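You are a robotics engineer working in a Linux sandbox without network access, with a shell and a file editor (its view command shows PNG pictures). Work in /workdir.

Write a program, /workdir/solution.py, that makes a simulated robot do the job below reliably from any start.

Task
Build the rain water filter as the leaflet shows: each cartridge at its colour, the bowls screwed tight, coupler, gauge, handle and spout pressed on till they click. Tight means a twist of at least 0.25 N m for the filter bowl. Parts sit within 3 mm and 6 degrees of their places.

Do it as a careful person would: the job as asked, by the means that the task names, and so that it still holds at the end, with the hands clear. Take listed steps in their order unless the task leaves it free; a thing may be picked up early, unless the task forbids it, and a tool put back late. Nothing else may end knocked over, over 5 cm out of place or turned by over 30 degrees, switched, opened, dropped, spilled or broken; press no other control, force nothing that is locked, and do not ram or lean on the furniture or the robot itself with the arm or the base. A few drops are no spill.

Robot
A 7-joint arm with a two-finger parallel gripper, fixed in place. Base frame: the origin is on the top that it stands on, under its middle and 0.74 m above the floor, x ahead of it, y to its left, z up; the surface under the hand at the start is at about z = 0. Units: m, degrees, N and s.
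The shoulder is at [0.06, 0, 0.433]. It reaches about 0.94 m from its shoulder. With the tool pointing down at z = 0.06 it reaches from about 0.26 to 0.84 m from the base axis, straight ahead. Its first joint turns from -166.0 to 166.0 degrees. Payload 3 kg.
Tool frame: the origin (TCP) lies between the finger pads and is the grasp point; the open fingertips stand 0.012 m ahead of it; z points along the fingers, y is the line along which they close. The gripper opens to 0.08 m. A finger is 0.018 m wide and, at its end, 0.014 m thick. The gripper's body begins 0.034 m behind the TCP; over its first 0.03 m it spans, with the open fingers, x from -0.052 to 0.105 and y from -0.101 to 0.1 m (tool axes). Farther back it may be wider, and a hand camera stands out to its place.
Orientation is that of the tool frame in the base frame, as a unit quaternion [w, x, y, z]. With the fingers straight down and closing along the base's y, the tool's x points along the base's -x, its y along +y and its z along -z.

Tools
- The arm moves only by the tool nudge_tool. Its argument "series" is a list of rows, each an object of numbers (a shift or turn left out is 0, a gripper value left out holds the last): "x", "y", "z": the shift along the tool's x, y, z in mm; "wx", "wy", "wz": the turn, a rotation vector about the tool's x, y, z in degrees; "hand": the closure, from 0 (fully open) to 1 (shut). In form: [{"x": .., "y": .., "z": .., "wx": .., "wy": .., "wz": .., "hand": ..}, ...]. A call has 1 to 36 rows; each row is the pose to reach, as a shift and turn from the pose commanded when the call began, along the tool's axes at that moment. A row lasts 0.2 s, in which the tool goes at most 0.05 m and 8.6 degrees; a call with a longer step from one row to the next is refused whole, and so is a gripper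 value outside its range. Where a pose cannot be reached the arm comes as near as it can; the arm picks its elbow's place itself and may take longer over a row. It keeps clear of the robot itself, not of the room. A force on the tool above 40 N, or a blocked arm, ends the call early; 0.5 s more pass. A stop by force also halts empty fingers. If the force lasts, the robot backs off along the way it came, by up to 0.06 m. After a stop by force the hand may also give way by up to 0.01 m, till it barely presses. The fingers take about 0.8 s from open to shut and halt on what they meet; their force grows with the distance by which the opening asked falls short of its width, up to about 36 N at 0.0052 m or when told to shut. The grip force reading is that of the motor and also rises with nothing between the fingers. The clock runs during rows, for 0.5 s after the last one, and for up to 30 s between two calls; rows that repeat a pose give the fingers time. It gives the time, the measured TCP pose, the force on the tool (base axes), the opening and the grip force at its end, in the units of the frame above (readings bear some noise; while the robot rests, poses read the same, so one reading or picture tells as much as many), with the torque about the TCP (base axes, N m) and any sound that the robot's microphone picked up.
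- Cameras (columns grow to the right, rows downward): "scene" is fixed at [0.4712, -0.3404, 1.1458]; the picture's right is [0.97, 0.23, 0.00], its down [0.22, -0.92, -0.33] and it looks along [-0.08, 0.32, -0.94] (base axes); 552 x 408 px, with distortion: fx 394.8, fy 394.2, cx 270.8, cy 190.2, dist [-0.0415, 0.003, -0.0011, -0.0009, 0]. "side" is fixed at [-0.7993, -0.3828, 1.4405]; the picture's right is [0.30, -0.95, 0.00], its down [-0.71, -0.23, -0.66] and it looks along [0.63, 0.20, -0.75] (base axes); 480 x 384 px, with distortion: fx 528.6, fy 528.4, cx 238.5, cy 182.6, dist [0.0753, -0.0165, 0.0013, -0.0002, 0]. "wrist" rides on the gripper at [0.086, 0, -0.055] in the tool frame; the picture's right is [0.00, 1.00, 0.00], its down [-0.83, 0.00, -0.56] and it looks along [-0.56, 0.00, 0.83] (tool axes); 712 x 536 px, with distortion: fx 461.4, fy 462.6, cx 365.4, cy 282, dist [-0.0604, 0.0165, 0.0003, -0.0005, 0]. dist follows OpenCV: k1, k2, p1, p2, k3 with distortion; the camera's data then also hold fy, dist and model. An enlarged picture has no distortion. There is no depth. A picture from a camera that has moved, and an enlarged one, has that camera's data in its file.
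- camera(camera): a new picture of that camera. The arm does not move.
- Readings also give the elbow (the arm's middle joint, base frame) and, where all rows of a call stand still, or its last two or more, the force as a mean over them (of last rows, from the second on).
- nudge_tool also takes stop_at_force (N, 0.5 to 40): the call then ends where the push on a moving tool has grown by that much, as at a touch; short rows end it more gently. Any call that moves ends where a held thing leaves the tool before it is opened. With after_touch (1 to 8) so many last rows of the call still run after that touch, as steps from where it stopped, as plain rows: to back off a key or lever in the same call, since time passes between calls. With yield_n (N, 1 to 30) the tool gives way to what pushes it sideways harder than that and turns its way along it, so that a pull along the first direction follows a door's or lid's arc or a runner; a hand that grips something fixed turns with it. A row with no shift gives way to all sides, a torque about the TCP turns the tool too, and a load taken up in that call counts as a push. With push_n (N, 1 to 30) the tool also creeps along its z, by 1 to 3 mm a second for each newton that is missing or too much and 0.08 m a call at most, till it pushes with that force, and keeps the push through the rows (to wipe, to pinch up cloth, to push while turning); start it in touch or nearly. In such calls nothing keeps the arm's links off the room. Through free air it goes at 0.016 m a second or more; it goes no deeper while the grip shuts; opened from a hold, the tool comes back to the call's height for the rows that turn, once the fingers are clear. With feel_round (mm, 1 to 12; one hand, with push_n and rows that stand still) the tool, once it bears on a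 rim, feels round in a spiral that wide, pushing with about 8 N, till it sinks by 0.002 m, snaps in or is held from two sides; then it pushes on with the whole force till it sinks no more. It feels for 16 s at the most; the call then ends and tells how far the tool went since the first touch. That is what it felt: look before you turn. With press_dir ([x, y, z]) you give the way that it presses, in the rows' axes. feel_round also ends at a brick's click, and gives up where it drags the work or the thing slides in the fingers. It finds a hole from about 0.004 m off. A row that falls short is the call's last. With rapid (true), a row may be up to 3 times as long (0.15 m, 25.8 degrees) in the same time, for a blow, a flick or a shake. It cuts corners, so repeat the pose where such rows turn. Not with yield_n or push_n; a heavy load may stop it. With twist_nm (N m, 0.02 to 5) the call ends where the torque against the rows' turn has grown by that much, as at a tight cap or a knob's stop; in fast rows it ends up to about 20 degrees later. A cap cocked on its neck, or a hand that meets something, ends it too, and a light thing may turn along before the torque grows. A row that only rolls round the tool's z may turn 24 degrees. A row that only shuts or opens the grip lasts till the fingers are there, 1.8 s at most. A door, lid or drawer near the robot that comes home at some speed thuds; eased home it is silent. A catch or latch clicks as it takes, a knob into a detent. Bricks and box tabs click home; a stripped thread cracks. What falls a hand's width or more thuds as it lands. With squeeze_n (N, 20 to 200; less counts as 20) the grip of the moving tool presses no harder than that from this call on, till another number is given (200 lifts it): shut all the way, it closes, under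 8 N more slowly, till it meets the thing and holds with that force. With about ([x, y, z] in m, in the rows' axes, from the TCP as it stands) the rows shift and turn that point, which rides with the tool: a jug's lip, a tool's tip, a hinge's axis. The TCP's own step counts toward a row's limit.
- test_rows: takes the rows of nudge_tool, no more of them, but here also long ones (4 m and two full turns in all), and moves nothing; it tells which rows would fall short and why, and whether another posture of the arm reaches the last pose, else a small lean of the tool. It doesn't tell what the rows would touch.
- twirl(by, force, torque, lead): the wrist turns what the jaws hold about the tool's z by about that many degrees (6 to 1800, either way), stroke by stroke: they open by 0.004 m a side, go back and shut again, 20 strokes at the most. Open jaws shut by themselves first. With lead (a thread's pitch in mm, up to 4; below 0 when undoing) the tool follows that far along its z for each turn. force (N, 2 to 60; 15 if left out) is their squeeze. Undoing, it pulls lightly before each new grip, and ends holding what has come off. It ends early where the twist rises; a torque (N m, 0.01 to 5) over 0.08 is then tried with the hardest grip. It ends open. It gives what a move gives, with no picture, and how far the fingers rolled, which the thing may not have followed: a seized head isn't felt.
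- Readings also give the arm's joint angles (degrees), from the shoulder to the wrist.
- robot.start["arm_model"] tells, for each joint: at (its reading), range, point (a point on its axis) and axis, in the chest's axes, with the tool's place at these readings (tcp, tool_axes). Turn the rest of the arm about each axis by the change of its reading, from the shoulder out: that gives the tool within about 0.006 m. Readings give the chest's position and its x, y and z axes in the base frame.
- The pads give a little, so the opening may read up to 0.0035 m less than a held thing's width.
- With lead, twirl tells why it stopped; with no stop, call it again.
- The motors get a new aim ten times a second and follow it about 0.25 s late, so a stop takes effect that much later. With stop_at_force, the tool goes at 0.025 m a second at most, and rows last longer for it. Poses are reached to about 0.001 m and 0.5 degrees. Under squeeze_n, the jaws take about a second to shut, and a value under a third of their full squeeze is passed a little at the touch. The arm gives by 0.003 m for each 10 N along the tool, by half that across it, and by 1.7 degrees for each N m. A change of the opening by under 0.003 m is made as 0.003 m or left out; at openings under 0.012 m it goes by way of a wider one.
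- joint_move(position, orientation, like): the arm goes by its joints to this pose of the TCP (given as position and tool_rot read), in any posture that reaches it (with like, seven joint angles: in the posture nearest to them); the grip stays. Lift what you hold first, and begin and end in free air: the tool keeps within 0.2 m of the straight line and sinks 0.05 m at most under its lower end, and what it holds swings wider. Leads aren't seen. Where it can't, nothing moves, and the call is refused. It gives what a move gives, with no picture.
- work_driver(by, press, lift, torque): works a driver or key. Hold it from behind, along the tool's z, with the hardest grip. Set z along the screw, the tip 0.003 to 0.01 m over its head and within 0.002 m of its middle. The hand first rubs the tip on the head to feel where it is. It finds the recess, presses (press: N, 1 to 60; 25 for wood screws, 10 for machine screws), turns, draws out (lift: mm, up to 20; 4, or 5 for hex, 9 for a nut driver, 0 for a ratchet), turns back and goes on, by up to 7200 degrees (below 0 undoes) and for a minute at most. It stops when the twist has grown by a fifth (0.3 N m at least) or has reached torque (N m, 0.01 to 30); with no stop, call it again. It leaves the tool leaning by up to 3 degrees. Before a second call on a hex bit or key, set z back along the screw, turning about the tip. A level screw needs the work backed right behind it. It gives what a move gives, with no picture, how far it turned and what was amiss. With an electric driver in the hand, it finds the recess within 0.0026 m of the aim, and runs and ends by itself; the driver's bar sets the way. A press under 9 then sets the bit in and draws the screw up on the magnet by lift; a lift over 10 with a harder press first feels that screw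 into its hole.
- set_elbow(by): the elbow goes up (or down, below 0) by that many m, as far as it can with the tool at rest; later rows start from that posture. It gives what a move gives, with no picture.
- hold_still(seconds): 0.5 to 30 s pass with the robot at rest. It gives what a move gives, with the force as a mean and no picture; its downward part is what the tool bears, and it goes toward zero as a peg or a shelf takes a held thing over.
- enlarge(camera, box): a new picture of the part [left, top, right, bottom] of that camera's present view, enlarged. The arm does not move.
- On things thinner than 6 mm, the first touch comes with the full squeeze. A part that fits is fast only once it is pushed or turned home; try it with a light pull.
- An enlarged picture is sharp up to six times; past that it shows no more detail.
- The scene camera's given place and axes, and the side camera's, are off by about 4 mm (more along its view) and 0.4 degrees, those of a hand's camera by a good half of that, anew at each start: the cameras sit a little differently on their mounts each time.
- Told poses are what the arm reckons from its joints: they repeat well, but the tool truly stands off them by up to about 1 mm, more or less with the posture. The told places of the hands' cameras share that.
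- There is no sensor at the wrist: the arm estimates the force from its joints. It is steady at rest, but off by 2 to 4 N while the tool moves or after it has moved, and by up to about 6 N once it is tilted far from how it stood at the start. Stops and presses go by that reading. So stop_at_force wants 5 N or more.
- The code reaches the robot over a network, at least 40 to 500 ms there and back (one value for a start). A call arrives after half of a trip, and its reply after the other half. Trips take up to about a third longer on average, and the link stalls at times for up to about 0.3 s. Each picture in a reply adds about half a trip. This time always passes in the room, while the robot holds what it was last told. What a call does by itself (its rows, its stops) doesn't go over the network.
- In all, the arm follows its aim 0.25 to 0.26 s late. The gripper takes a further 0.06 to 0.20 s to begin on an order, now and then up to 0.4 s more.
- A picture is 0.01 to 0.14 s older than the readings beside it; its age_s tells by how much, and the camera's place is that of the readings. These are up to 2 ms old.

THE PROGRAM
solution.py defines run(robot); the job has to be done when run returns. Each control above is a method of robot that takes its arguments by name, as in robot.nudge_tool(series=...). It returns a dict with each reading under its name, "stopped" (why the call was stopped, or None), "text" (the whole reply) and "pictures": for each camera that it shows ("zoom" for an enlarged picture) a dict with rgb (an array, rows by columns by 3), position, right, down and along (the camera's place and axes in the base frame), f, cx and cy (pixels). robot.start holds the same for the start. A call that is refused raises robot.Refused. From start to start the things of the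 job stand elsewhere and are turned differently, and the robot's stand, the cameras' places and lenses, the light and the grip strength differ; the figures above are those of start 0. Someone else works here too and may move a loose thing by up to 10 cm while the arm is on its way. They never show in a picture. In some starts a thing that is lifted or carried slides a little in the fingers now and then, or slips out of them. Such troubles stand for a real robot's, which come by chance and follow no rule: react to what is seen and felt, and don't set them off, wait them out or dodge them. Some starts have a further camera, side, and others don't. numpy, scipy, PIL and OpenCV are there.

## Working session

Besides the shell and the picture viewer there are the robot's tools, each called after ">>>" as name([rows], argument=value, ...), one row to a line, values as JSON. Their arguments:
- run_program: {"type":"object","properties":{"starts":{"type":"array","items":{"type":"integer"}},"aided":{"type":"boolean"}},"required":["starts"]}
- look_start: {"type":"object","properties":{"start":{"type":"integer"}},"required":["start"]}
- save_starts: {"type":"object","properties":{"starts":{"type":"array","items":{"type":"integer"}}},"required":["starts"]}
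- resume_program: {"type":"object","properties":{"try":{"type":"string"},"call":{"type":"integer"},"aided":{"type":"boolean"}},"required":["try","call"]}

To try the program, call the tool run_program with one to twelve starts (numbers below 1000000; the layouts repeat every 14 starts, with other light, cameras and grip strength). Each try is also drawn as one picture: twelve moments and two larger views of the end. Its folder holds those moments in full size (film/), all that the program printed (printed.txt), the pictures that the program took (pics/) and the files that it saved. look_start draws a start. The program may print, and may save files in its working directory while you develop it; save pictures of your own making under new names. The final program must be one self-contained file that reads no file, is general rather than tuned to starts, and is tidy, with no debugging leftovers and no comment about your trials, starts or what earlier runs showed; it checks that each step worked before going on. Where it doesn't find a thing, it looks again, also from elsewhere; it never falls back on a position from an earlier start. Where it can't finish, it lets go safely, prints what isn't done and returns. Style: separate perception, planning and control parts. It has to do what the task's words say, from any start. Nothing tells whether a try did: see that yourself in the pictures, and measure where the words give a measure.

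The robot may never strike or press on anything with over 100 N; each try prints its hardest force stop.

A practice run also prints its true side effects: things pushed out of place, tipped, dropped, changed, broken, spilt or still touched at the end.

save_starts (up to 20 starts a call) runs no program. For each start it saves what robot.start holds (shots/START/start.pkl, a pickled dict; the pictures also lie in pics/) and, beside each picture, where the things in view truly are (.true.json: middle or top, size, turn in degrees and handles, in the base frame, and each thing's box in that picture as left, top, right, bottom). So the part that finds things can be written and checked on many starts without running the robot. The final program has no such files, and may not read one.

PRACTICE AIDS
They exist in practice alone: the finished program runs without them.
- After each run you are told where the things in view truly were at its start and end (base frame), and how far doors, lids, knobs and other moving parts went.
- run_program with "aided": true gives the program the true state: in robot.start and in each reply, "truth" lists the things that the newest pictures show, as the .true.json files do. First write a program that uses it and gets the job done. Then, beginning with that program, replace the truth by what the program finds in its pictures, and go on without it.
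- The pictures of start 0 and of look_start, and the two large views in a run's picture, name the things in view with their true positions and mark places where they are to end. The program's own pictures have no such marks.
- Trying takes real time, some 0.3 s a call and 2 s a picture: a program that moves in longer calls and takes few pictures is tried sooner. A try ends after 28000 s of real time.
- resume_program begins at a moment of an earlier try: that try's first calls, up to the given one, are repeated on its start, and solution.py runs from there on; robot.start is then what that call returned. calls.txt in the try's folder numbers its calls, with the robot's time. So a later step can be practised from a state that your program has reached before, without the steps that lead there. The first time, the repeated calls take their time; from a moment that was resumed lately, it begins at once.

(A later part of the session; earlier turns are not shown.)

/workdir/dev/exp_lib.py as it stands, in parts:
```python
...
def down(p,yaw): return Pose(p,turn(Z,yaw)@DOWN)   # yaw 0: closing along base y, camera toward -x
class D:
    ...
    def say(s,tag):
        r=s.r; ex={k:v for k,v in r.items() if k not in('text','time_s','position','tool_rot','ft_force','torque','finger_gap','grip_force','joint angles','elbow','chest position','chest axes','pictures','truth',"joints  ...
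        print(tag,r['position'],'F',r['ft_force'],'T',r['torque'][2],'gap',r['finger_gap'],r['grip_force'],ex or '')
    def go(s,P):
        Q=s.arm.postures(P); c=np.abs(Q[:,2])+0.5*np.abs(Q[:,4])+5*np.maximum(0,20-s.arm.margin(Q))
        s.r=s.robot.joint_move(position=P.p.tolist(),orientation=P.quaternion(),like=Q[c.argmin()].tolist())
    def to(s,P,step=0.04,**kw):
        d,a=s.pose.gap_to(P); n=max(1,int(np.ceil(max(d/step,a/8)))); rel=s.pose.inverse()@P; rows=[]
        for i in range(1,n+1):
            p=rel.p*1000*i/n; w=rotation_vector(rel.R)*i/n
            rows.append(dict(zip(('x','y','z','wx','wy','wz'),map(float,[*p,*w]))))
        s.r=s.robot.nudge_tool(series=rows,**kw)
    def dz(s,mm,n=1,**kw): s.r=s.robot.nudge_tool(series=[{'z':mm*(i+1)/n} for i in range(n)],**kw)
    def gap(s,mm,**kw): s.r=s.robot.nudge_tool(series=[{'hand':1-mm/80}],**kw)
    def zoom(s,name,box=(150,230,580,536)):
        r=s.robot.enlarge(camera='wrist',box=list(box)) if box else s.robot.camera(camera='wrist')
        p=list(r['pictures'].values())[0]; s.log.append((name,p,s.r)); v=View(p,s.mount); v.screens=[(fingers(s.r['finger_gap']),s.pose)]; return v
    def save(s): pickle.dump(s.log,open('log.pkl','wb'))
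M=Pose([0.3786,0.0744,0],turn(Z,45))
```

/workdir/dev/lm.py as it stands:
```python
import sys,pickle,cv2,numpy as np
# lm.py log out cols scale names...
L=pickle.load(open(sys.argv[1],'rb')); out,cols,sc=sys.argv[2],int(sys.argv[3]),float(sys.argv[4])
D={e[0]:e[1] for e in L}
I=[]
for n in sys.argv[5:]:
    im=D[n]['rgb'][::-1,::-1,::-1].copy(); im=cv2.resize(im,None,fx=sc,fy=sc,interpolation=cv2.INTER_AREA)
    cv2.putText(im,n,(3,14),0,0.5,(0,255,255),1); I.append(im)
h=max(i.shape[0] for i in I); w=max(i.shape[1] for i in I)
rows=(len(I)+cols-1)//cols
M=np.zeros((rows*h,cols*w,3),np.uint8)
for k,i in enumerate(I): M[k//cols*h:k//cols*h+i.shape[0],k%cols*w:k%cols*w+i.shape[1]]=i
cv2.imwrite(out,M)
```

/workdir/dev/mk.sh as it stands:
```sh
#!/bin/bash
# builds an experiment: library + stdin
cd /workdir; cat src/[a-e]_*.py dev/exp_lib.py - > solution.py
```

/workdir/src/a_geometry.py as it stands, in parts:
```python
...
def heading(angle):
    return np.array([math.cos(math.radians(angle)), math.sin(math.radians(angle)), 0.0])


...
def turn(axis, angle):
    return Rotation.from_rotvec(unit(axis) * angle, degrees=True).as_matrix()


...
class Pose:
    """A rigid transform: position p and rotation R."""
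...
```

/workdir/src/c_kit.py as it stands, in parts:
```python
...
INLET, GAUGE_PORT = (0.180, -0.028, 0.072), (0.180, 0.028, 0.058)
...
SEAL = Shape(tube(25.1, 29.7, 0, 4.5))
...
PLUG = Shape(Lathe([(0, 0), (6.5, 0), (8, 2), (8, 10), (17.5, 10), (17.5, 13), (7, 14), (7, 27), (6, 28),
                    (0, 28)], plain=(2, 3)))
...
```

View /tmp/m.png

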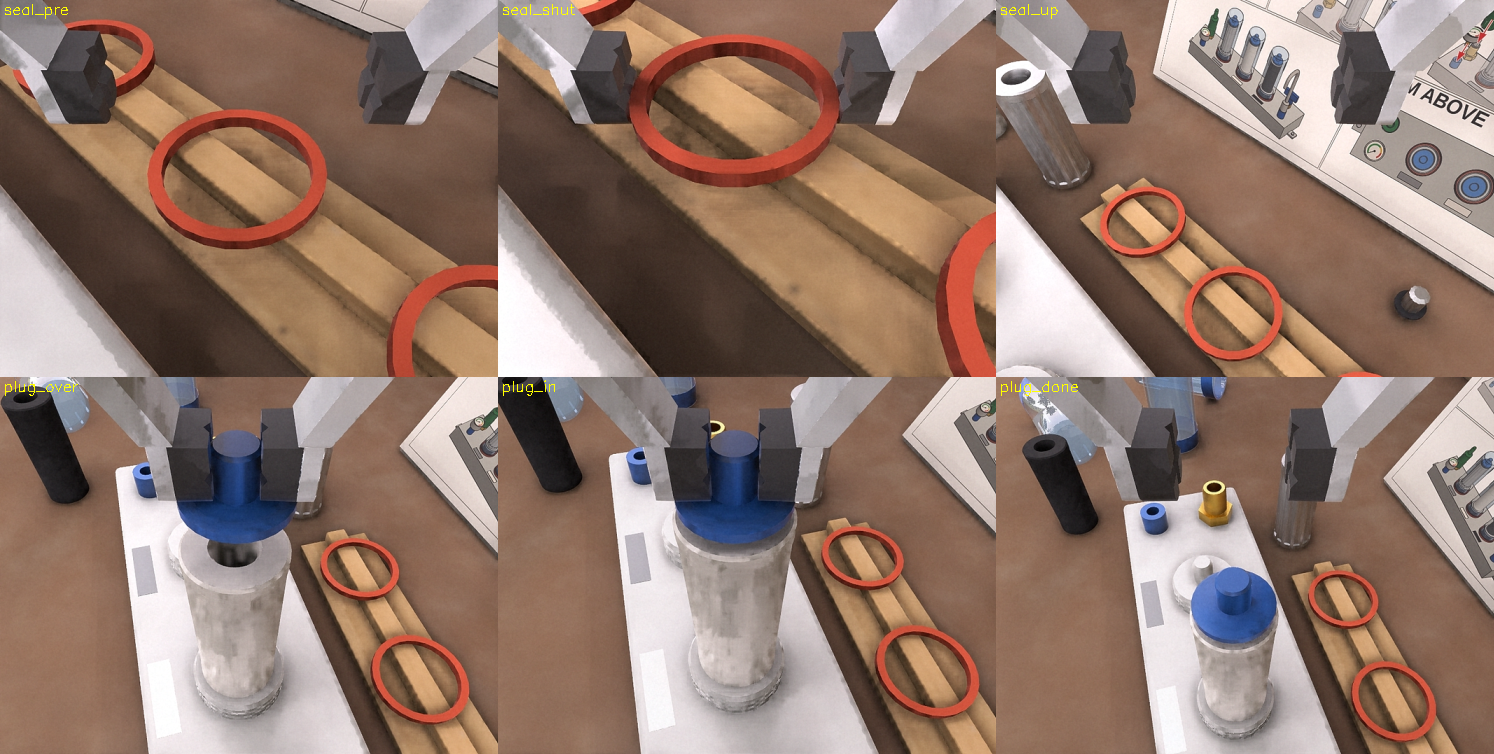

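```bash
cd /workdir && cat >> dev/exp_lib.py <<'E'
B=(60,130,660,536)
def truth(d,name,near):
    t=[x for x in d.tr if x['name'].endswith(name)] if getattr(d,'tr',None) else []
    if t:
        x=min(t,key=lambda x:np.linalg.norm(np.subtract(x['centre'][:2],near[:2]))); print('   TRUE',x['centre'],x['size'],x['yaw'],x['tilt'],x['foot_top_z'])
E
python3 - <<'E'
s=open('/workdir/dev/exp_lib.py').read()
s=s.replace("p=list(r['pictures'].values())[0];","s.tr=(r.get('truth') or {}); s.tr=s.tr.get('things') if isinstance(s.tr,dict) else s.tr; p=list(r['pictures'].values())[0];")
open('/workdir/dev/exp_lib.py','w').write(s)
E
dev/mk.sh <<'E'
def run(robot):
    d=D(robot)
    S=[np.array(p) for p in ([.378,-.0898,0],[.445,-.0225,0],[.512,.0447,0])]
    for i,(s,bx,g) in enumerate(zip(S,(-.095,0,.095),(57,55,52))):
        t='s%d'%i
        d.gap(70); d.go(down(s+[0,0,.14],0)); d.to(down(s+[0,0,.05],0)); d.to(down(s+[0,0,.0215],0),stop_at_force=8); d.say(t+' at')
        d.gap(g); d.say(' shut'); d.r=robot.hold_still(seconds=1); d.say(' still'); d.zoom(t+'_shut',B); truth(d,'seal',s)
        d.dz(-20,4); d.dz(-60,4); d.say(' up'); d.zoom(t+'_up',B); truth(d,'seal',s)
        b=M([bx,0,0])
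        d.to(down(b+[0,0,.10],0),step=.02); d.to(down(b+[0,0,.07],0),step=.01); d.zoom(t+'_over',B); truth(d,'seal',b)
        d.to(down(b+[0,0,.054],0),stop_at_force=6); d.say(' in'); d.zoom(t+'_in',B); truth(d,'seal',b)
        d.gap(70); d.dz(-50,3); d.zoom(t+'_done',B); truth(d,'seal',b)
    d.save()
E
```

```text
(no output)
```

>>> run_program(starts=[4], aided=true)

```text
start 4: the program ran to its end; ended at 55 s after 54 calls; force stops 0; side effects: none; picture: runs/011_start4/film.png
truly, at the start (base frame, m): bowl seal middle [0.512, 0.045, 0.018], turned -135.0 degrees; mesh cartridge middle [0.575, 0.121, 0.045], turned -112.0 degrees; cartridge plug middle [0.322, -0.165, 0.014], turned 64.0 degrees; bowl seal middle [0.445, -0.023, 0.018], turned -135.0 degrees; sediment cartridge middle [0.628, 0.212, 0.045], turned -161.0 degrees; cartridge plug middle [0.239, 0.068, 0.014], turned -138.0 degrees; bowl seal middle [0.378, -0.09, 0.018], turned -135.0 degrees; carbon cartridge middle [0.479, 0.328, 0.045], turned 58.0 degrees; cartridge plug middle [0.181, 0.027, 0.014], turned 85.0 degrees; inlet strainer middle [0.451, -0.133, 0.014], turned 86.0 degrees; filter bowl middle [0.586, 0.452, 0.029], turned -118.0 degrees; filter bowl middle [0.657, 0.328, 0.065], turned -110.0 degrees; filter bowl middle [0.771, 0.4, 0.029], turned 101.0 degrees; hose coupler middle [0.245, -0.241, 0.062], turned -140.0 degrees; pressure gauge middle [0.157, -0.234, 0.028], turned -140.0 degrees; tap handle middle [0.11, -0.274, 0.041], turned -140.0 degrees
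truly, at the end (base frame, m): bowl seal middle [0.512, 0.045, 0.018], turned -134.0 degrees; mesh cartridge middle [0.575, 0.121, 0.045], turned -112.0 degrees; cartridge plug middle [0.322, -0.165, 0.014], turned 64.0 degrees; bowl seal middle [0.445, -0.022, 0.018], turned -133.0 degrees; sediment cartridge middle [0.628, 0.212, 0.045], turned -161.0 degrees; cartridge plug middle [0.239, 0.068, 0.014], turned -138.0 degrees; bowl seal middle [0.377, -0.089, 0.018], turned -134.0 degrees; carbon cartridge middle [0.479, 0.328, 0.045], turned 58.0 degrees; cartridge plug middle [0.181, 0.027, 0.014], turned 85.0 degrees; inlet strainer middle [0.451, -0.133, 0.014], turned 86.0 degrees; filter bowl middle [0.586, 0.452, 0.029], turned -118.0 degrees; filter bowl middle [0.657, 0.328, 0.065], turned -110.0 degrees; filter bowl middle [0.771, 0.4, 0.029], turned 101.0 degrees; hose coupler middle [0.245, -0.241, 0.062], turned -140.0 degrees; pressure gauge middle [0.157, -0.234, 0.028], turned -140.0 degrees; tap handle middle [0.11, -0.274, 0.041], turned -140.0 degrees
s0 at [0.3776, -0.0896, 0.0216] F [1.5, 0.6, 1.0] T 0.15 gap 0.07 0.1 
 shut [0.3777, -0.0896, 0.0216] F [1.6, 0.7, 1.2] T 0.16 gap 0.0572 1.0 {'mean force': [1.63, 0.62, 1.23]}
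 still [0.3777, -0.0896, 0.0216] F [1.7, 0.7, 1.2] T 0.15 gap 0.0572 0.8 {'mean force': [1.62, 0.64, 1.15]}
   TRUE [0.378, -0.09, 0.018] [0.06, 0.06, 0.004] -135.0 0 [0.016, 0.021]
 up [0.3773, -0.0892, 0.1016] F [1.2, 0.6, -1.2] T -0.02 gap 0.057 0.0 
   TRUE [0.377, -0.089, 0.018] [0.06, 0.06, 0.004] -134.0 0 [0.016, 0.021]
   TRUE [0.377, -0.089, 0.018] [0.06, 0.06, 0.004] -134.0 0 [0.016, 0.021]
 in [0.3117, 0.007, 0.0547] F [0.8, 0.5, 2.0] T 0.15 gap 0.057 0.1 
   TRUE [0.377, -0.089, 0.018] [0.06, 0.06, 0.004] -134.0 0 [0.016, 0.021]
   TRUE [0.377, -0.089, 0.018] [0.06, 0.06, 0.004] -134.0 0 [0.016, 0.021]
s1 at [0.445, -0.0224, 0.0212] F [0.4, 1.7, 1.3] T 0.2 gap 0.07 0.0 
 shut [0.4449, -0.0224, 0.0212] F [0.3, 1.7, 1.3] T 0.21 gap 0.0552 0.6 {'mean force': [0.34, 1.74, 1.29]}
 still [0.4449, -0.0224, 0.0212] F [0.3, 1.7, 1.4] T 0.2 gap 0.0552 1.1 {'mean force': [0.32, 1.74, 1.29]}
   TRUE [0.445, -0.022, 0.018] [0.06, 0.06, 0.004] -135.0 0 [0.016, 0.021]
 up [0.4442, -0.0225, 0.1014] F [0.8, 0.7, -0.5] T 0.09 gap 0.055 0.1 
   TRUE [0.445, -0.022, 0.018] [0.06, 0.06, 0.004] -133.0 0 [0.016, 0.021]
   TRUE [0.445, -0.022, 0.018] [0.06, 0.06, 0.004] -133.0 0 [0.016, 0.021]
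 in [0.3786, 0.0744, 0.0537] F [0.8, 0.3, 1.5] T 0.1 gap 0.055 0.1 
   TRUE [0.445, -0.022, 0.018] [0.06, 0.06, 0.004] -133.0 0 [0.016, 0.021]
   TRUE [0.445, -0.022, 0.018] [0.06, 0.06, 0.004] -133.0 0 [0.016, 0.021]
s2 at [0.5118, 0.0445, 0.0221] F [0.6, 1.5, 0.3] T 0.26 gap 0.07 0.0 
 shut [0.5118, 0.0445, 0.0222] F [0.5, 1.3, 0.3] T 0.26 gap 0.0524 0.3 {'mean force': [0.6, 1.43, 0.41]}
 still [0.5118, 0.0445, 0.0221] F [0.6, 1.4, 0.3] T 0.26 gap 0.0524 1.6 {'mean force': [0.57, 1.41, 0.42]}
   TRUE [0.512, 0.045, 0.018] [0.06, 0.06, 0.004] -135.0 0 [0.016, 0.021]
 up [0.5118, 0.0448, 0.1023] F [-0.3, 0.8, -0.1] T -0.04 gap 0.0519 0.1 
   TRUE [0.512, 0.045, 0.018] [0.06, 0.06, 0.004] -134.0 0 [0.016, 0.021]
   TRUE [0.512, 0.045, 0.018] [0.06, 0.06, 0.004] -134.0 0 [0.016, 0.021]
 in [0.4461, 0.1418, 0.054] F [0.2, 1.0, 1.0] T 0.18 gap 0.0519 0.1 
   TRUE [0.512, 0.045, 0.018] [0.06, 0.06, 0.004] -134.0 0 [0.016, 0.021]
   TRUE [0.512, 0.045, 0.018] [0.06, 0.06, 0.004] -134.0 0 [0.016, 0.021]
```

```bash
cd /workdir && python3 dev/lm.py runs/011_start4/log.pkl /tmp/m.png 3 0.7 s0_shut s1_shut s2_shut s0_up s1_up s2_up; python3 dev/lm.py runs/008_start4/log.pkl /tmp/m2.png 3 0.6 open g58 up58 g56 up56 g53
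```

```text
(no output)
```

View /tmp/m.png

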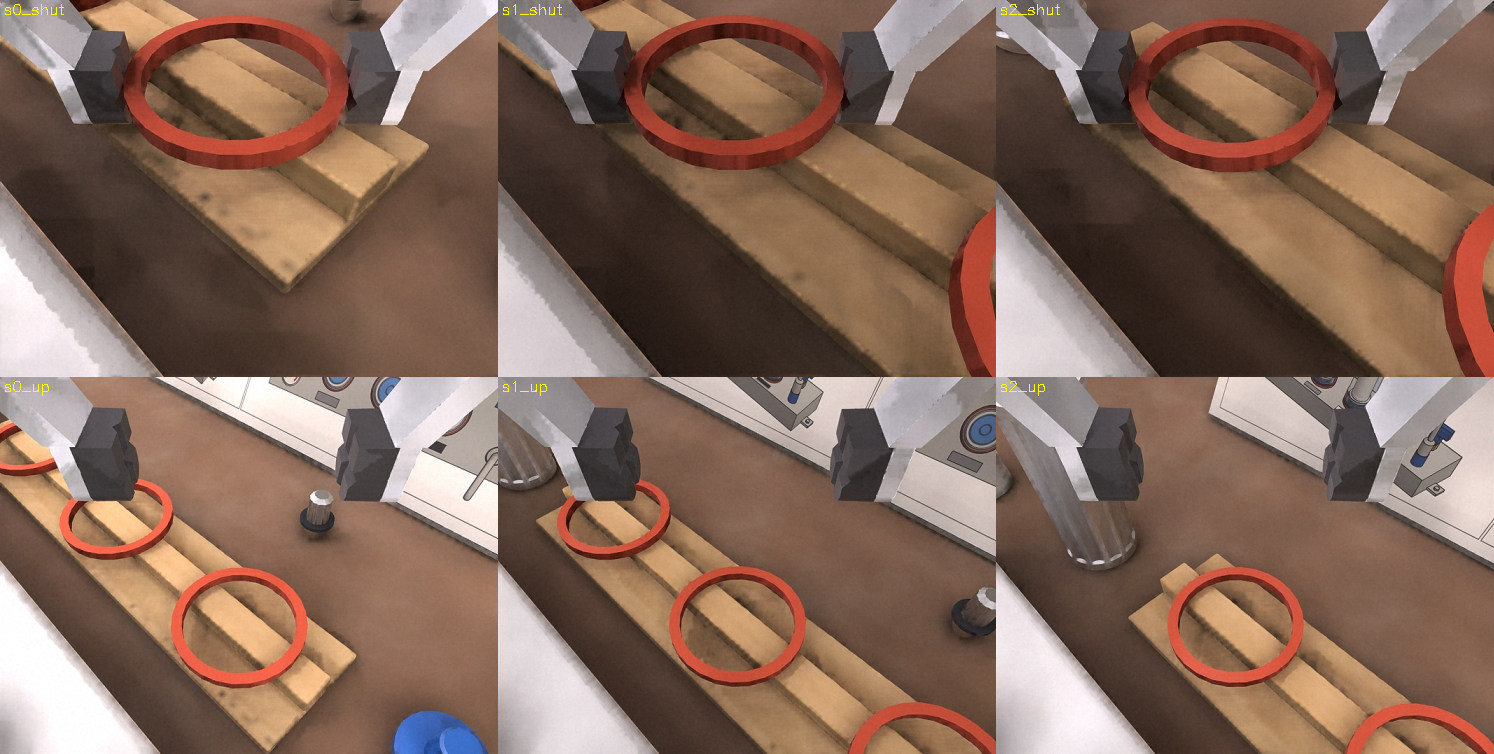

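View /tmp/m2.png

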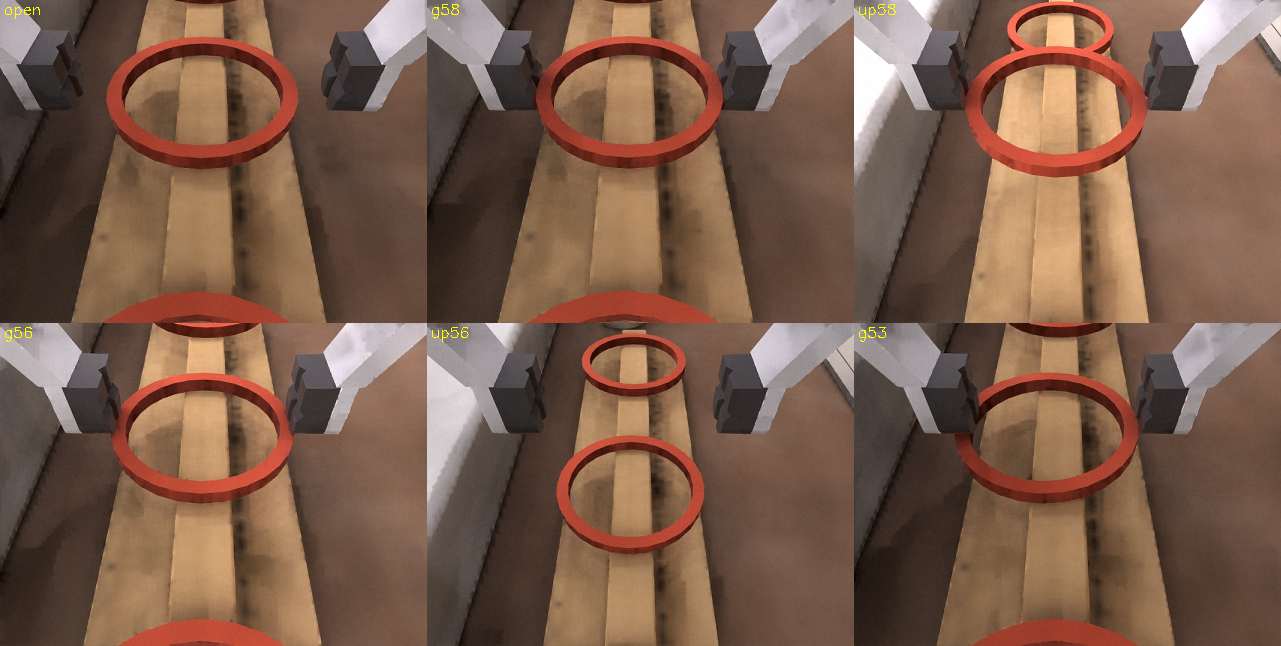

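```bash
cd /workdir && dev/mk.sh <<'E'
def run(robot):
    d=D(robot)
    S=[np.array(p) for p in ([.378,-.0898,0],[.445,-.0225,0],[.512,.0447,0])]
    s=S[0]; t='a'
    d.gap(70); d.go(down(s+[0,0,.14],0)); d.to(down(s+[0,0,.05],0)); d.to(down(s+[0,0,.0215],0),stop_at_force=8); d.say(t+' at')
    d.gap(56); d.dz(-12,2)
    for k in range(4):
        d.zoom('a%d'%k,B); truth(d,'seal',s); d.r=robot.hold_still(seconds=.5); d.say(' still')
    d.gap(70); d.dz(-80,2)
    # wall grip, closing at 45 deg to the rack, far side from manifold
    for i,(s,yaw,sq) in enumerate(((S[1],45,20),(S[2],45,200))):
        t='w%d'%i
        w=heading(yaw-90)*0.0270
        d.gap(13); d.to(down(s+w+[0,0,.1],yaw)); d.to(down(s+w+[0,0,.04],yaw),step=.02); d.zoom(t+'pre',B); d.to(down(s+w+[0,0,.0285],yaw),stop_at_force=6); d.say(t)
        d.gap(0,squeeze_n=sq); d.say(' shut'); d.zoom(t+'shut',B); d.dz(-80,4); d.zoom(t+'up',B); truth(d,'seal',s); d.say(' up')
        d.r=robot.hold_still(seconds=5); d.zoom(t+'up2',B); truth(d,'seal',s)
        b=M([.095*i,0,0])
        d.to(down(b+w+[0,0,.105],yaw),step=.02); d.to(down(b+w+[0,0,.078],yaw),step=.01); d.zoom(t+'over',B); truth(d,'seal',b)
        d.to(down(b+w+[0,0,.070],yaw),stop_at_force=6); d.say(' in'); d.zoom(t+'in',B); truth(d,'seal',b)
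        d.gap(9); d.zoom(t+'open',B); truth(d,'seal',b); d.dz(-50,3); d.zoom(t+'done',B); truth(d,'seal',b)
    d.save()
E
```

```text
(no output)
```

>>> run_program(starts=[4], aided=true)

```text
start 4: the program ran to its end; ended at 58 s after 56 calls; force stops 0; side effects: none; picture: runs/012_start4/film.png
truly, at the start (base frame, m): bowl seal middle [0.512, 0.045, 0.018], turned -135.0 degrees; mesh cartridge middle [0.575, 0.121, 0.045], turned -112.0 degrees; cartridge plug middle [0.322, -0.165, 0.014], turned 64.0 degrees; bowl seal middle [0.445, -0.023, 0.018], turned -135.0 degrees; sediment cartridge middle [0.628, 0.212, 0.045], turned -161.0 degrees; cartridge plug middle [0.239, 0.068, 0.014], turned -138.0 degrees; bowl seal middle [0.378, -0.09, 0.018], turned -135.0 degrees; carbon cartridge middle [0.479, 0.328, 0.045], turned 58.0 degrees; cartridge plug middle [0.181, 0.027, 0.014], turned 85.0 degrees; inlet strainer middle [0.451, -0.133, 0.014], turned 86.0 degrees; filter bowl middle [0.586, 0.452, 0.029], turned -118.0 degrees; filter bowl middle [0.657, 0.328, 0.065], turned -110.0 degrees; filter bowl middle [0.771, 0.4, 0.029], turned 101.0 degrees; hose coupler middle [0.245, -0.241, 0.062], turned -140.0 degrees; pressure gauge middle [0.157, -0.234, 0.028], turned -140.0 degrees; tap handle middle [0.11, -0.274, 0.041], turned -140.0 degrees
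truly, at the end (base frame, m): bowl seal middle [0.445, 0.142, 0.056], turned -134.0 degrees; mesh cartridge middle [0.575, 0.121, 0.045], turned -112.0 degrees; cartridge plug middle [0.322, -0.165, 0.014], turned 64.0 degrees; bowl seal middle [0.378, 0.074, 0.056], turned -136.0 degrees; sediment cartridge middle [0.628, 0.212, 0.045], turned -161.0 degrees; cartridge plug middle [0.239, 0.068, 0.014], turned -138.0 degrees; bowl seal middle [0.379, -0.09, 0.018], turned -135.0 degrees; carbon cartridge middle [0.479, 0.328, 0.045], turned 58.0 degrees; cartridge plug middle [0.181, 0.027, 0.014], turned 85.0 degrees; inlet strainer middle [0.451, -0.133, 0.014], turned 86.0 degrees; filter bowl middle [0.586, 0.452, 0.029], turned -118.0 degrees; filter bowl middle [0.657, 0.328, 0.065], turned -110.0 degrees; filter bowl middle [0.771, 0.4, 0.029], turned 101.0 degrees; hose coupler middle [0.245, -0.241, 0.062], turned -140.0 degrees; pressure gauge middle [0.157, -0.234, 0.028], turned -140.0 degrees; tap handle middle [0.11, -0.274, 0.041], turned -140.0 degrees
0.0895, 0.0336] F [0.0, -0.1, -1.3] T 0.06 gap 0.0561 0.1 {'mean force': [-0.11, -0.04, -1.34]}
   TRUE [0.378, -0.089, 0.018] [0.06, 0.06, 0.004] -135.0 0 [0.016, 0.021]
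 still [0.3775, -0.0895, 0.0336] F [-0.1, 0.0, -1.4] T 0.06 gap 0.0561 0.0 {'mean force': [-0.09, -0.03, -1.32]}
   TRUE [0.378, -0.089, 0.018] [0.06, 0.06, 0.004] -135.0 0 [0.016, 0.021]
 still [0.3775, -0.0895, 0.0336] F [-0.1, -0.1, -1.4] T 0.06 gap 0.0561 0.0 {'mean force': [-0.11, -0.04, -1.33]}
   TRUE [0.378, -0.089, 0.018] [0.06, 0.06, 0.004] -135.0 0 [0.016, 0.021]
 still [0.3775, -0.0895, 0.0336] F [-0.2, 0.0, -1.4] T 0.06 gap 0.0561 0.1 {'mean force': [-0.1, -0.04, -1.32]}
w0 [0.4643, -0.0412, 0.0282] F [0.4, 0.8, 1.2] T 0.11 gap 0.0132 0.0 {'stopped': "stopped in row 1: the force on the tool changed by as much as was asked; the commanded pose now lies on the row's line, as far along as the tool got", 'stopped in row 1': "the force on the tool changed by as much as was asked; the commanded pose now lies on the row's line, as far along as the tool got"}
 shut [0.4643, -0.0411, 0.0282] F [0.1, 0.8, 1.3] T 0.12 gap 0.0046 34.5 {'mean force': [0.3, 0.79, 1.2]}
   TRUE [0.445, -0.022, 0.098] [0.06, 0.06, 0.004] -136.0 0 [0.096, 0.101]
 up [0.464, -0.0411, 0.1083] F [0.5, 1.7, -0.7] T 0.11 gap 0.0048 21.6 
   TRUE [0.445, -0.022, 0.098] [0.06, 0.06, 0.004] -136.0 0 [0.096, 0.101]
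   TRUE [0.379, 0.074, 0.068] [0.06, 0.06, 0.004] -135.0 1 [0.065, 0.07]
 in [0.3973, 0.0554, 0.0702] F [2.0, -0.9, 2.5] T 0.18 gap 0.0048 21.5 
   TRUE [0.378, 0.075, 0.06] [0.06, 0.06, 0.004] -136.0 0 [0.058, 0.063]
   TRUE [0.378, 0.074, 0.056] [0.06, 0.06, 0.004] -136.0 0 [0.053, 0.058]
   TRUE [0.378, 0.074, 0.056] [0.06, 0.06, 0.004] -136.0 0 [0.053, 0.058]
w1 [0.5307, 0.0252, 0.0281] F [0.8, 0.9, 1.0] T 0.25 gap 0.0125 0.1 
 shut [0.5305, 0.0257, 0.0283] F [0.8, 2.1, 1.1] T 0.18 gap 0.0046 34.8 {'mean force': [0.82, 1.65, 1.23]}
   TRUE [0.512, 0.045, 0.098] [0.06, 0.06, 0.004] -134.0 1 [0.095, 0.1]
 up [0.5305, 0.0259, 0.1075] F [1.4, 0.5, -0.4] T -0.01 gap 0.0046 35.3 
   TRUE [0.512, 0.045, 0.097] [0.06, 0.06, 0.004] -134.0 1 [0.095, 0.1]
   TRUE [0.446, 0.142, 0.068] [0.06, 0.06, 0.004] -134.0 1 [0.065, 0.071]
 in [0.4646, 0.1227, 0.0702] F [1.6, 0.2, 1.4] T 0.14 gap 0.0046 34.7 
   TRUE [0.445, 0.142, 0.06] [0.06, 0.06, 0.004] -134.0 1 [0.057, 0.063]
   TRUE [0.445, 0.142, 0.056] [0.06, 0.06, 0.004] -134.0 1 [0.053, 0.059]
   TRUE [0.445, 0.142, 0.056] [0.06, 0.06, 0.004] -134.0 1 [0.053, 0.059]
```

```bash
cd /workdir && head -5 runs/012_start4/printed.txt | cut -c1-200; python3 dev/lm.py runs/012_start4/log.pkl /tmp/m.png 3 0.7 a0 w0shut w0up w0in w0open w0done
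```

```text
a at [0.3776, -0.0896, 0.0216] F [1.5, 0.6, 1.0] T 0.15 gap 0.07 0.1 
   TRUE [0.378, -0.089, 0.025] [0.06, 0.06, 0.004] -135.0 0 [0.023, 0.027]
 still [0.3775, -0.0895, 0.0336] F [0.0, -0.1, -1.3] T 0.06 gap 0.0561 0.1 {'mean force': [-0.11, -0.04, -1.34]}
   TRUE [0.378, -0.089, 0.018] [0.06, 0.06, 0.004] -135.0 0 [0.016, 0.021]
 still [0.3775, -0.0895, 0.0336] F [-0.1, 0.0, -1.4] T 0.06 gap 0.0561 0.0 {'mean force': [-0.09, -0.03, -1.32]}
```

View /tmp/m.png

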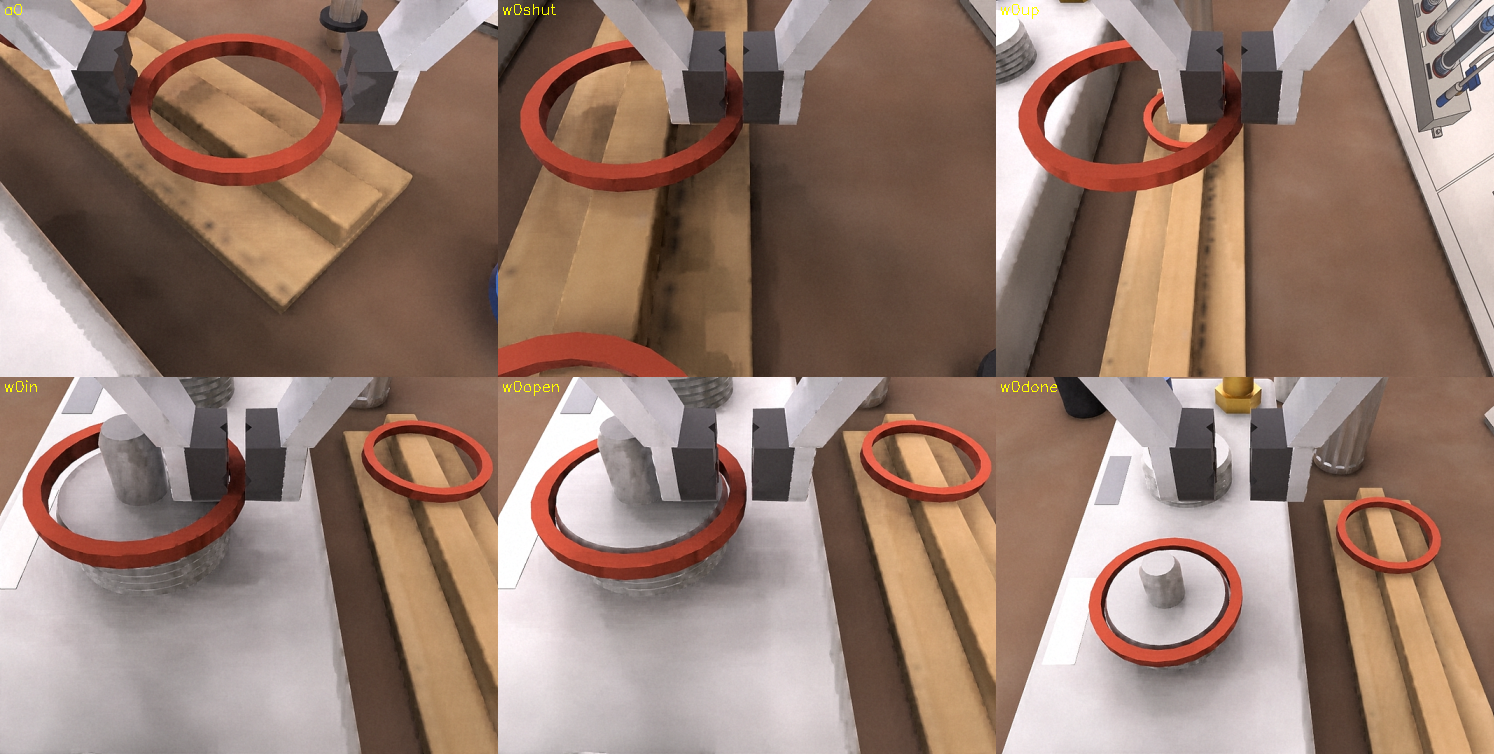

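```bash
cd /workdir && tail -3 runs/012_start4/calls.txt | cut -c1-200; cat >> dev/exp_lib.py <<'E'
def short(d,tag):
    r=d.r; print(tag,'z',r['position'][2],'F',r['ft_force'],'gap',r['finger_gap'],(r['stopped'] or '')[:50],{k:v for k,v in r.items() if 'sound' in k or 'heard' in k or 'click' in str(v)[:200] and k!='text'} or '')
def ramp(d,tag,mm=1.0,n=20,limit=30):
    for k in range(n):
        d.r=d.robot.nudge_tool(series=[{'z':mm},{'z':mm},{'z':mm}]); short(d,tag)
        if d.r['ft_force'][2]>limit or d.r['stopped']: break
def pick(d,tag,p,yaw,open_,shut=0,**kw):
    d.gap(open_); d.go(down(np.array([p[0],p[1],max(p[2]+.1,.2)]),yaw)); d.to(down(np.add(p,[0,0,.03]),yaw)); d.to(down(p,yaw),stop_at_force=8); short(d,tag+' at')
    d.gap(shut,**kw); short(d,' shut'); d.zoom(tag+'_shut',B); d.dz(-30,3); d.dz(-120,4); d.zoom(tag+'_up',B); short(d,' up')
def over(d,tag,p,yaw,h):
    d.go(down(np.array([p[0],p[1],max(p[2]+h+.05,.2)]),yaw)); d.to(down(np.add(p,[0,0,h]),yaw),step=.02); d.to(down(np.add(p,[0,0,h]),yaw)); d.zoom(tag+'_over',B)
def leave(d,tag,g):
    d.zoom(tag+'_in',B); d.gap(g); d.dz(-60,2); d.zoom(tag+'_done',B); d.dz(-80,2)
E
dev/mk.sh <<'E'
def run(robot):
    d=D(robot); d.r=robot.hold_still(seconds=.5)
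    b=M([0,0,0])
    d.gap(52); d.to(down(b+[0,0,.11],45)); d.to(down(b+[0,0,.073],45),step=.01); ramp(d,'seal',1.5,18,25); d.zoom('seal_pressed',B); truth(d,'seal',b); d.dz(-60,3); d.zoom('seal_done',B); truth(d,'seal',b); d.dz(-100,3)
    pick(d,'cart',[.628,.212,.075],76,60,squeeze_n=200); over(d,'cart',b+[0,0,.133],30,.028); d.dz(32,stop_at_force=8); ramp(d,'cart',2,7,28); leave(d,'cart',55); truth(d,'cartridge',b)
    pick(d,'plug',[.3218,-.1646,.0275],90,30); over(d,'plug',b+[0,0,.1655],30,.018); d.dz(22,stop_at_force=8); ramp(d,'plug',1.5,12,32); leave(d,'plug',30); truth(d,'plug',b)
    d.save()
E
```

```text
54 56.0 s enlarge
55 57.3 s nudge_tool
56 57.4 s enlarge
```

>>> resume_program(try="012_start4", call=56, aided=true)

```text
start 4: the program ran to its end; ended at 147 s after 77 calls; force stops 0; side effects: none; picture: runs/013_start4/film.png
truly, at the start (base frame, m): bowl seal middle [0.512, 0.045, 0.018], turned -135.0 degrees; mesh cartridge middle [0.575, 0.121, 0.045], turned -112.0 degrees; cartridge plug middle [0.322, -0.165, 0.014], turned 64.0 degrees; bowl seal middle [0.445, -0.023, 0.018], turned -135.0 degrees; sediment cartridge middle [0.628, 0.212, 0.045], turned -161.0 degrees; cartridge plug middle [0.239, 0.068, 0.014], turned -138.0 degrees; bowl seal middle [0.378, -0.09, 0.018], turned -135.0 degrees; carbon cartridge middle [0.479, 0.328, 0.045], turned 58.0 degrees; cartridge plug middle [0.181, 0.027, 0.014], turned 85.0 degrees; inlet strainer middle [0.451, -0.133, 0.014], turned 86.0 degrees; filter bowl middle [0.586, 0.452, 0.029], turned -118.0 degrees; filter bowl middle [0.657, 0.328, 0.065], turned -110.0 degrees; filter bowl middle [0.771, 0.4, 0.029], turned 101.0 degrees; hose coupler middle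 [0.245, -0.241, 0.062], turned -140.0 degrees; pressure gauge middle [0.157, -0.234, 0.028], turned -140.0 degrees; tap handle middle [0.11, -0.274, 0.041], turned -140.0 degrees
truly, at the end (base frame, m): bowl seal middle [0.445, 0.142, 0.056], turned -134.0 degrees; mesh cartridge middle [0.575, 0.121, 0.045], turned -112.0 degrees; cartridge plug middle [0.38, 0.074, 0.152], turned 3.0 degrees; bowl seal middle [0.379, 0.075, 0.042], turned -136.0 degrees; sediment cartridge middle [0.379, 0.074, 0.103], turned 153.0 degrees; cartridge plug middle [0.239, 0.068, 0.014], turned -138.0 degrees; bowl seal middle [0.379, -0.09, 0.018], turned -135.0 degrees; carbon cartridge middle [0.479, 0.328, 0.045], turned 58.0 degrees; cartridge plug middle [0.181, 0.027, 0.014], turned 85.0 degrees; inlet strainer middle [0.451, -0.133, 0.014], turned 86.0 degrees; filter bowl middle [0.586, 0.452, 0.029], turned -118.0 degrees; filter bowl middle [0.657, 0.328, 0.065], turned -110.0 degrees; filter bowl middle [0.771, 0.4, 0.029], turned 101.0 degrees; hose coupler middle [0.245, -0.241, 0.062], turned -140.0 degrees; pressure gauge middle [0.157, -0.234, 0.028], turned -140.0 degrees; tap handle middle [0.11, -0.274, 0.041], turned -140.0 degrees
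seal z 0.0711 F [1.1, 0.4, 1.0] gap 0.0515  
seal z 0.0704 F [0.0, 0.8, 4.4] gap 0.0515  
seal z 0.0704 F [-0.9, 0.4, 8.1] gap 0.0515  
seal z 0.0698 F [-2.0, -0.2, 12.1] gap 0.0515  
seal z 0.0691 F [-0.5, 0.5, 13.2] gap 0.0515  
seal z 0.0685 F [-0.9, 0.3, 15.3] gap 0.0515  
seal z 0.067 F [-0.7, 0.2, 14.8] gap 0.0515  
seal z 0.0653 F [-0.5, 0.5, 15.1] gap 0.0515  
seal z 0.0638 F [0.2, 0.5, 15.1] gap 0.0515  
seal z 0.0627 F [0.1, 0.3, 15.2] gap 0.0515  
seal z 0.061 F [-0.1, 1.4, 15.8] gap 0.0515  
seal z 0.0592 F [0.7, 1.3, 15.5] gap 0.0515  
seal z 0.058 F [0.6, 0.8, 15.5] gap 0.0515  
seal z 0.0569 F [-0.2, 0.9, 16.9] gap 0.0515  
seal z 0.0567 F [-1.2, 0.4, 22.8] gap 0.0515  
seal z 0.0567 F [-2.1, 0.3, 26.2] gap 0.0515  
   TRUE [0.379, 0.075, 0.042] [0.06, 0.06, 0.004] -136.0 0 [0.04, 0.045]
   TRUE [0.379, 0.075, 0.042] [0.06, 0.06, 0.004] -136.0 0 [0.04, 0.045]
cart at z 0.0753 F [1.4, 0.9, 1.3] gap 0.0605  
 shut z 0.0753 F [2.4, 1.0, 0.9] gap 0.0378  
 up z 0.2258 F [1.0, 0.2, -0.4] gap 0.0378  
cart z 0.133 F [-1.2, 0.4, 7.5] gap 0.0378  
cart z 0.133 F [-2.9, -0.1, 13.8] gap 0.0378  
cart z 0.133 F [-5.1, -0.3, 19.4] gap 0.0378  
cart z 0.133 F [-6.5, -0.9, 25.7] gap 0.0378  
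cart z 0.133 F [-8.3, -1.5, 31.8] gap 0.0378  
   TRUE [0.378, 0.074, 0.103] [0.038, 0.038, 0.09] 153.0 0 [0.058, 0.148]
plug at z 0.0272 F [1.2, 1.4, 0.7] gap 0.0299  
 shut z 0.0274 F [0.7, 1.2, 1.5] gap 0.0128  
 up z 0.178 F [1.7, 0.3, -0.2] gap 0.0128  
plug z 0.1688 F [1.8, 1.0, 6.4] gap 0.0128  
plug z 0.1688 F [1.2, 1.1, 9.0] gap 0.0128  
plug z 0.1672 F [1.9, -2.1, 9.9] gap 0.0128  
plug z 0.1664 F [0.1, 0.2, 13.0] gap 0.0128  
plug z 0.1663 F [-0.7, 0.1, 15.6] gap 0.0128  
plug z 0.1655 F [-1.3, 0.4, 16.9] gap 0.0128  
plug z 0.1654 F [-2.6, 0.9, 20.8] gap 0.0128  
plug z 0.1654 F [-4.8, 0.6, 27.6] gap 0.0128  
plug z 0.1654 F [-5.9, 0.0, 30.8] gap 0.0128  
plug z 0.1654 F [-7.4, -0.1, 36.8] gap 0.0128  
   TRUE [0.38, 0.074, 0.152] [0.035, 0.035, 0.028] 3.0 1 [0.138, 0.167]
```

```bash
cd /workdir
tail -2 runs/013_start4/calls.txt; python3 - <<'E'
s=open('/workdir/dev/exp_lib.py').read()
s=s.replace("{k:v for k,v in r.items() if 'sound' in k or 'heard' in k or 'click' in str(v)[:200] and k!='text'} or '')","{k:v for k,v in r.items() if k not in KNOWN and not k.startswith('stopped')} or '')")
s+='''KNOWN=('text','time_s','position','tool_rot','ft_force','torque','finger_gap','grip_force','joint angles','elbow','chest position','chest axes','pictures','truth',"joints allow a turn about the tool's z of",'mean force','stops so far')
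'''
open('/workdir/dev/exp_lib.py','w').write(s)
E
dev/mk.sh <<'E'
def run(robot):
    d=D(robot); d.r=robot.hold_still(seconds=.5)
    H=Pose([.157,-.234,0],turn(Z,-140))
    def at(P,z): return M([P[0],P[1],z])
    pick(d,'str',[.451,-.133,.0255],-135,26); p=at(INLET,.0875); over(d,'str',p,-135,.016); d.dz(20,stop_at_force=6); ramp(d,'str',2,9,30); leave(d,'str',26); truth(d,'strainer',p); d.save()
    pick(d,'cpl',H([-.062,.062,.071]),-140,45); p=at(INLET,.096); over(d,'cpl',p,-135,.05); d.dz(55,3,stop_at_force=6); ramp(d,'cpl',2,12,32); leave(d,'cpl',45); truth(d,'coupler',p); d.save()
    pick(d,'gau',H([0,0,.043]),-140,54); p=at(GAUGE_PORT,.076); d.go(down(p+[0,0,.15],-135)); d.zoom('gau_hi',B); d.save()
E
```

```text
132 146.4 s enlarge
133 147.4 s nudge_tool
```

>>> resume_program(try="013_start4", call=133, aided=true)

```text
start 4: the program crashed; ended at 239 s after 63 calls; force stops 0; side effects: wf gauge is still touched; picture: runs/014_start4/film.png
truly, at the start (base frame, m): bowl seal middle [0.512, 0.045, 0.018], turned -135.0 degrees; mesh cartridge middle [0.575, 0.121, 0.045], turned -112.0 degrees; cartridge plug middle [0.322, -0.165, 0.014], turned 64.0 degrees; bowl seal middle [0.445, -0.023, 0.018], turned -135.0 degrees; sediment cartridge middle [0.628, 0.212, 0.045], turned -161.0 degrees; cartridge plug middle [0.239, 0.068, 0.014], turned -138.0 degrees; bowl seal middle [0.378, -0.09, 0.018], turned -135.0 degrees; carbon cartridge middle [0.479, 0.328, 0.045], turned 58.0 degrees; cartridge plug middle [0.181, 0.027, 0.014], turned 85.0 degrees; inlet strainer middle [0.451, -0.133, 0.014], turned 86.0 degrees; filter bowl middle [0.586, 0.452, 0.029], turned -118.0 degrees; filter bowl middle [0.657, 0.328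, 0.065], turned -110.0 degrees; filter bowl middle [0.771, 0.4, 0.029], turned 101.0 degrees; hose coupler middle [0.245, -0.241, 0.062], turned -140.0 degrees; pressure gauge middle [0.157, -0.234, 0.028], turned -140.0 degrees; tap handle middle [0.11, -0.274, 0.041], turned -140.0 degrees
truly, at the end (base frame, m): bowl seal middle [0.445, 0.142, 0.056], turned -134.0 degrees; mesh cartridge middle [0.575, 0.121, 0.045], turned -112.0 degrees; cartridge plug middle [0.38, 0.074, 0.152], turned 3.0 degrees; bowl seal middle [0.379, 0.075, 0.042], turned -136.0 degrees; sediment cartridge middle [0.379, 0.074, 0.103], turned 153.0 degrees; cartridge plug middle [0.239, 0.068, 0.014], turned -138.0 degrees; bowl seal middle [0.379, -0.09, 0.018], turned -135.0 degrees; carbon cartridge middle [0.479, 0.328, 0.045], turned 58.0 degrees; cartridge plug middle [0.181, 0.027, 0.014], turned 85.0 degrees; filter bowl middle [0.586, 0.452, 0.029], turned -118.0 degrees; filter bowl middle [0.657, 0.328, 0.065], turned -110.0 degrees; filter bowl middle [0.771, 0.4, 0.029], turned 101.0 degrees; hose coupler middle [0.525, 0.182, 0.087], turned -135.0 degrees; pressure gauge middle [0.156, -0.233, 0.178], turned -140.0 degrees; tap handle middle [0.11, -0.274, 0.041], turned -140.0 degrees; swan neck spout middle [0.127, -0.341, 0.085], turned -50.0 degrees
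str at z 0.0274 F [-0.6, 0.7, 1.3] gap 0.0257 stopped in row 1: the force on the tool changed by 
 shut z 0.0278 F [-0.3, 1.1, 1.4] gap 0.011  
 up z 0.1777 F [1.6, 0.5, -0.6] gap 0.011  
str z 0.0893 F [-1.2, -0.2, 6.5] gap 0.011  
str z 0.0892 F [-2.4, -0.3, 11.2] gap 0.011  
str z 0.0889 F [-5.8, -1.7, 19.1] gap 0.011  
str z 0.0886 F [-3.3, -0.8, 18.2] gap 0.011  
str z 0.0885 F [-5.2, -1.5, 23.7] gap 0.011  
str z 0.0884 F [-7.0, -2.2, 29.0] gap 0.011  
str z 0.0884 F [-8.9, -3.1, 34.2] gap 0.011  
   TRUE [0.525, 0.182, 0.076] [0.02, 0.02, 0.028] 79.0 0 [0.062, 0.09]
cpl at z 0.0702 F [0.2, 0.1, 1.2] gap 0.0451  
 shut z 0.0703 F [0.0, 0.0, 1.1] gap 0.031  
 up z 0.2203 F [0.8, 1.2, -0.2] gap 0.031  
cpl z 0.0966 F [-0.6, -0.5, 6.5] gap 0.031  
cpl z 0.0965 F [-0.7, -1.3, 10.7] gap 0.031  
cpl z 0.0963 F [-2.4, -2.1, 16.2] gap 0.031  
cpl z 0.0949 F [-5.5, -3.5, 19.3] gap 0.031  {'heard': 'snap'}
cpl z 0.0948 F [-6.8, -3.5, 22.7] gap 0.031  
cpl z 0.0944 F [-8.2, -4.3, 27.3] gap 0.031  
cpl z 0.0943 F [-10.8, -5.2, 33.0] gap 0.031  
   TRUE [0.525, 0.182, 0.087] [0.032, 0.032, 0.073] -135.0 0 [0.05, 0.123]
gau at z 0.0428 F [0.2, 1.0, 0.3] gap 0.0541  
 shut z 0.0427 F [-0.1, 1.0, 0.6] gap 0.0392  
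 up z 0.1927 F [0.0, 0.5, -1.5] gap 0.0392  
Traceback (most recent call last):
  File "solution.py", line 702, in run
    pick(d,'gau',H([0,0,.043]),-140,54); p=at(GAUGE_PORT,.076); d.go(down(p+[0,0,.15],-135)); d.zoom('gau_hi',B); d.save()
                                                                ~~~~^^^^^^^^^^^^^^^^^^^^^^^^
  File "solution.py", line 663, in go
    s.r=s.robot.joint_move(position=P.p.tolist(),orientation=P.quaternion(),like=Q[c.argmin()].tolist())
        ~~~~~~~~~~~~~~~~~~^^^^^^^^^^^^^^^^^^^^^^^^^^^^^^^^^^^^^^^^^^^^^^^^^^^^^^^^^^^^^^^^^^^^^^^^^^^^^^
Refused: it found no way there; nothing moved
```

```bash
cd /workdir
tail -3 runs/014_start4/calls.txt; python3 - <<'E'
import pickle
for n,p,r in pickle.load(open('/workdir/runs/014_start4/log.pkl','rb')): print(n,r['position'],r['joint angles'])
E
python3 dev/lm.py runs/014_start4/log.pkl /tmp/m.png 3 0.7 str_up str_over str_done cpl_shut cpl_over cpl_done
```

```text
193 237.2 s nudge_tool
194 238.6 s nudge_tool
195 238.7 s enlarge
str_shut [0.451, -0.1327, 0.0278] [3.7, 42.3, -9.9, 135.8, 72.0, 6.9, 59.8]
str_up [0.4508, -0.1333, 0.1777] [32.9, 15.8, -44.9, 151.7, 33.8, 20.1, 92.2]
str_over [0.5253, 0.1815, 0.1038] [-3.4, 33.8, 19.6, 132.1, -35.0, 19.0, -178.2]
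str_in [0.5263, 0.1816, 0.0884] [-2.1, 36.3, 17.8, 130.9, -37.2, 17.3, -176.7]
str_done [0.5256, 0.1811, 0.1357] [-7.7, 29.2, 24.5, 134.1, -32.6, 22.0, -180.5]
cpl_shut [0.2445, -0.242, 0.0703] [-51.6, 28.9, -2.0, 164.5, -4.1, -13.4, 90.7]
cpl_up [0.2446, -0.2415, 0.2203] [-55.7, -13.5, 3.9, 173.4, 2.6, 20.2, 85.7]
cpl_over [0.5252, 0.182, 0.1464] [-8.6, 27.6, 25.8, 134.7, -30.8, 23.0, -181.6]
cpl_in [0.5251, 0.1814, 0.0943] [-2.1, 35.2, 18.1, 131.6, -35.9, 17.7, -177.7]
cpl_done [0.5258, 0.1818, 0.1428] [-7.9, 28.1, 25.0, 134.4, -30.8, 23.0, -181.8]
```

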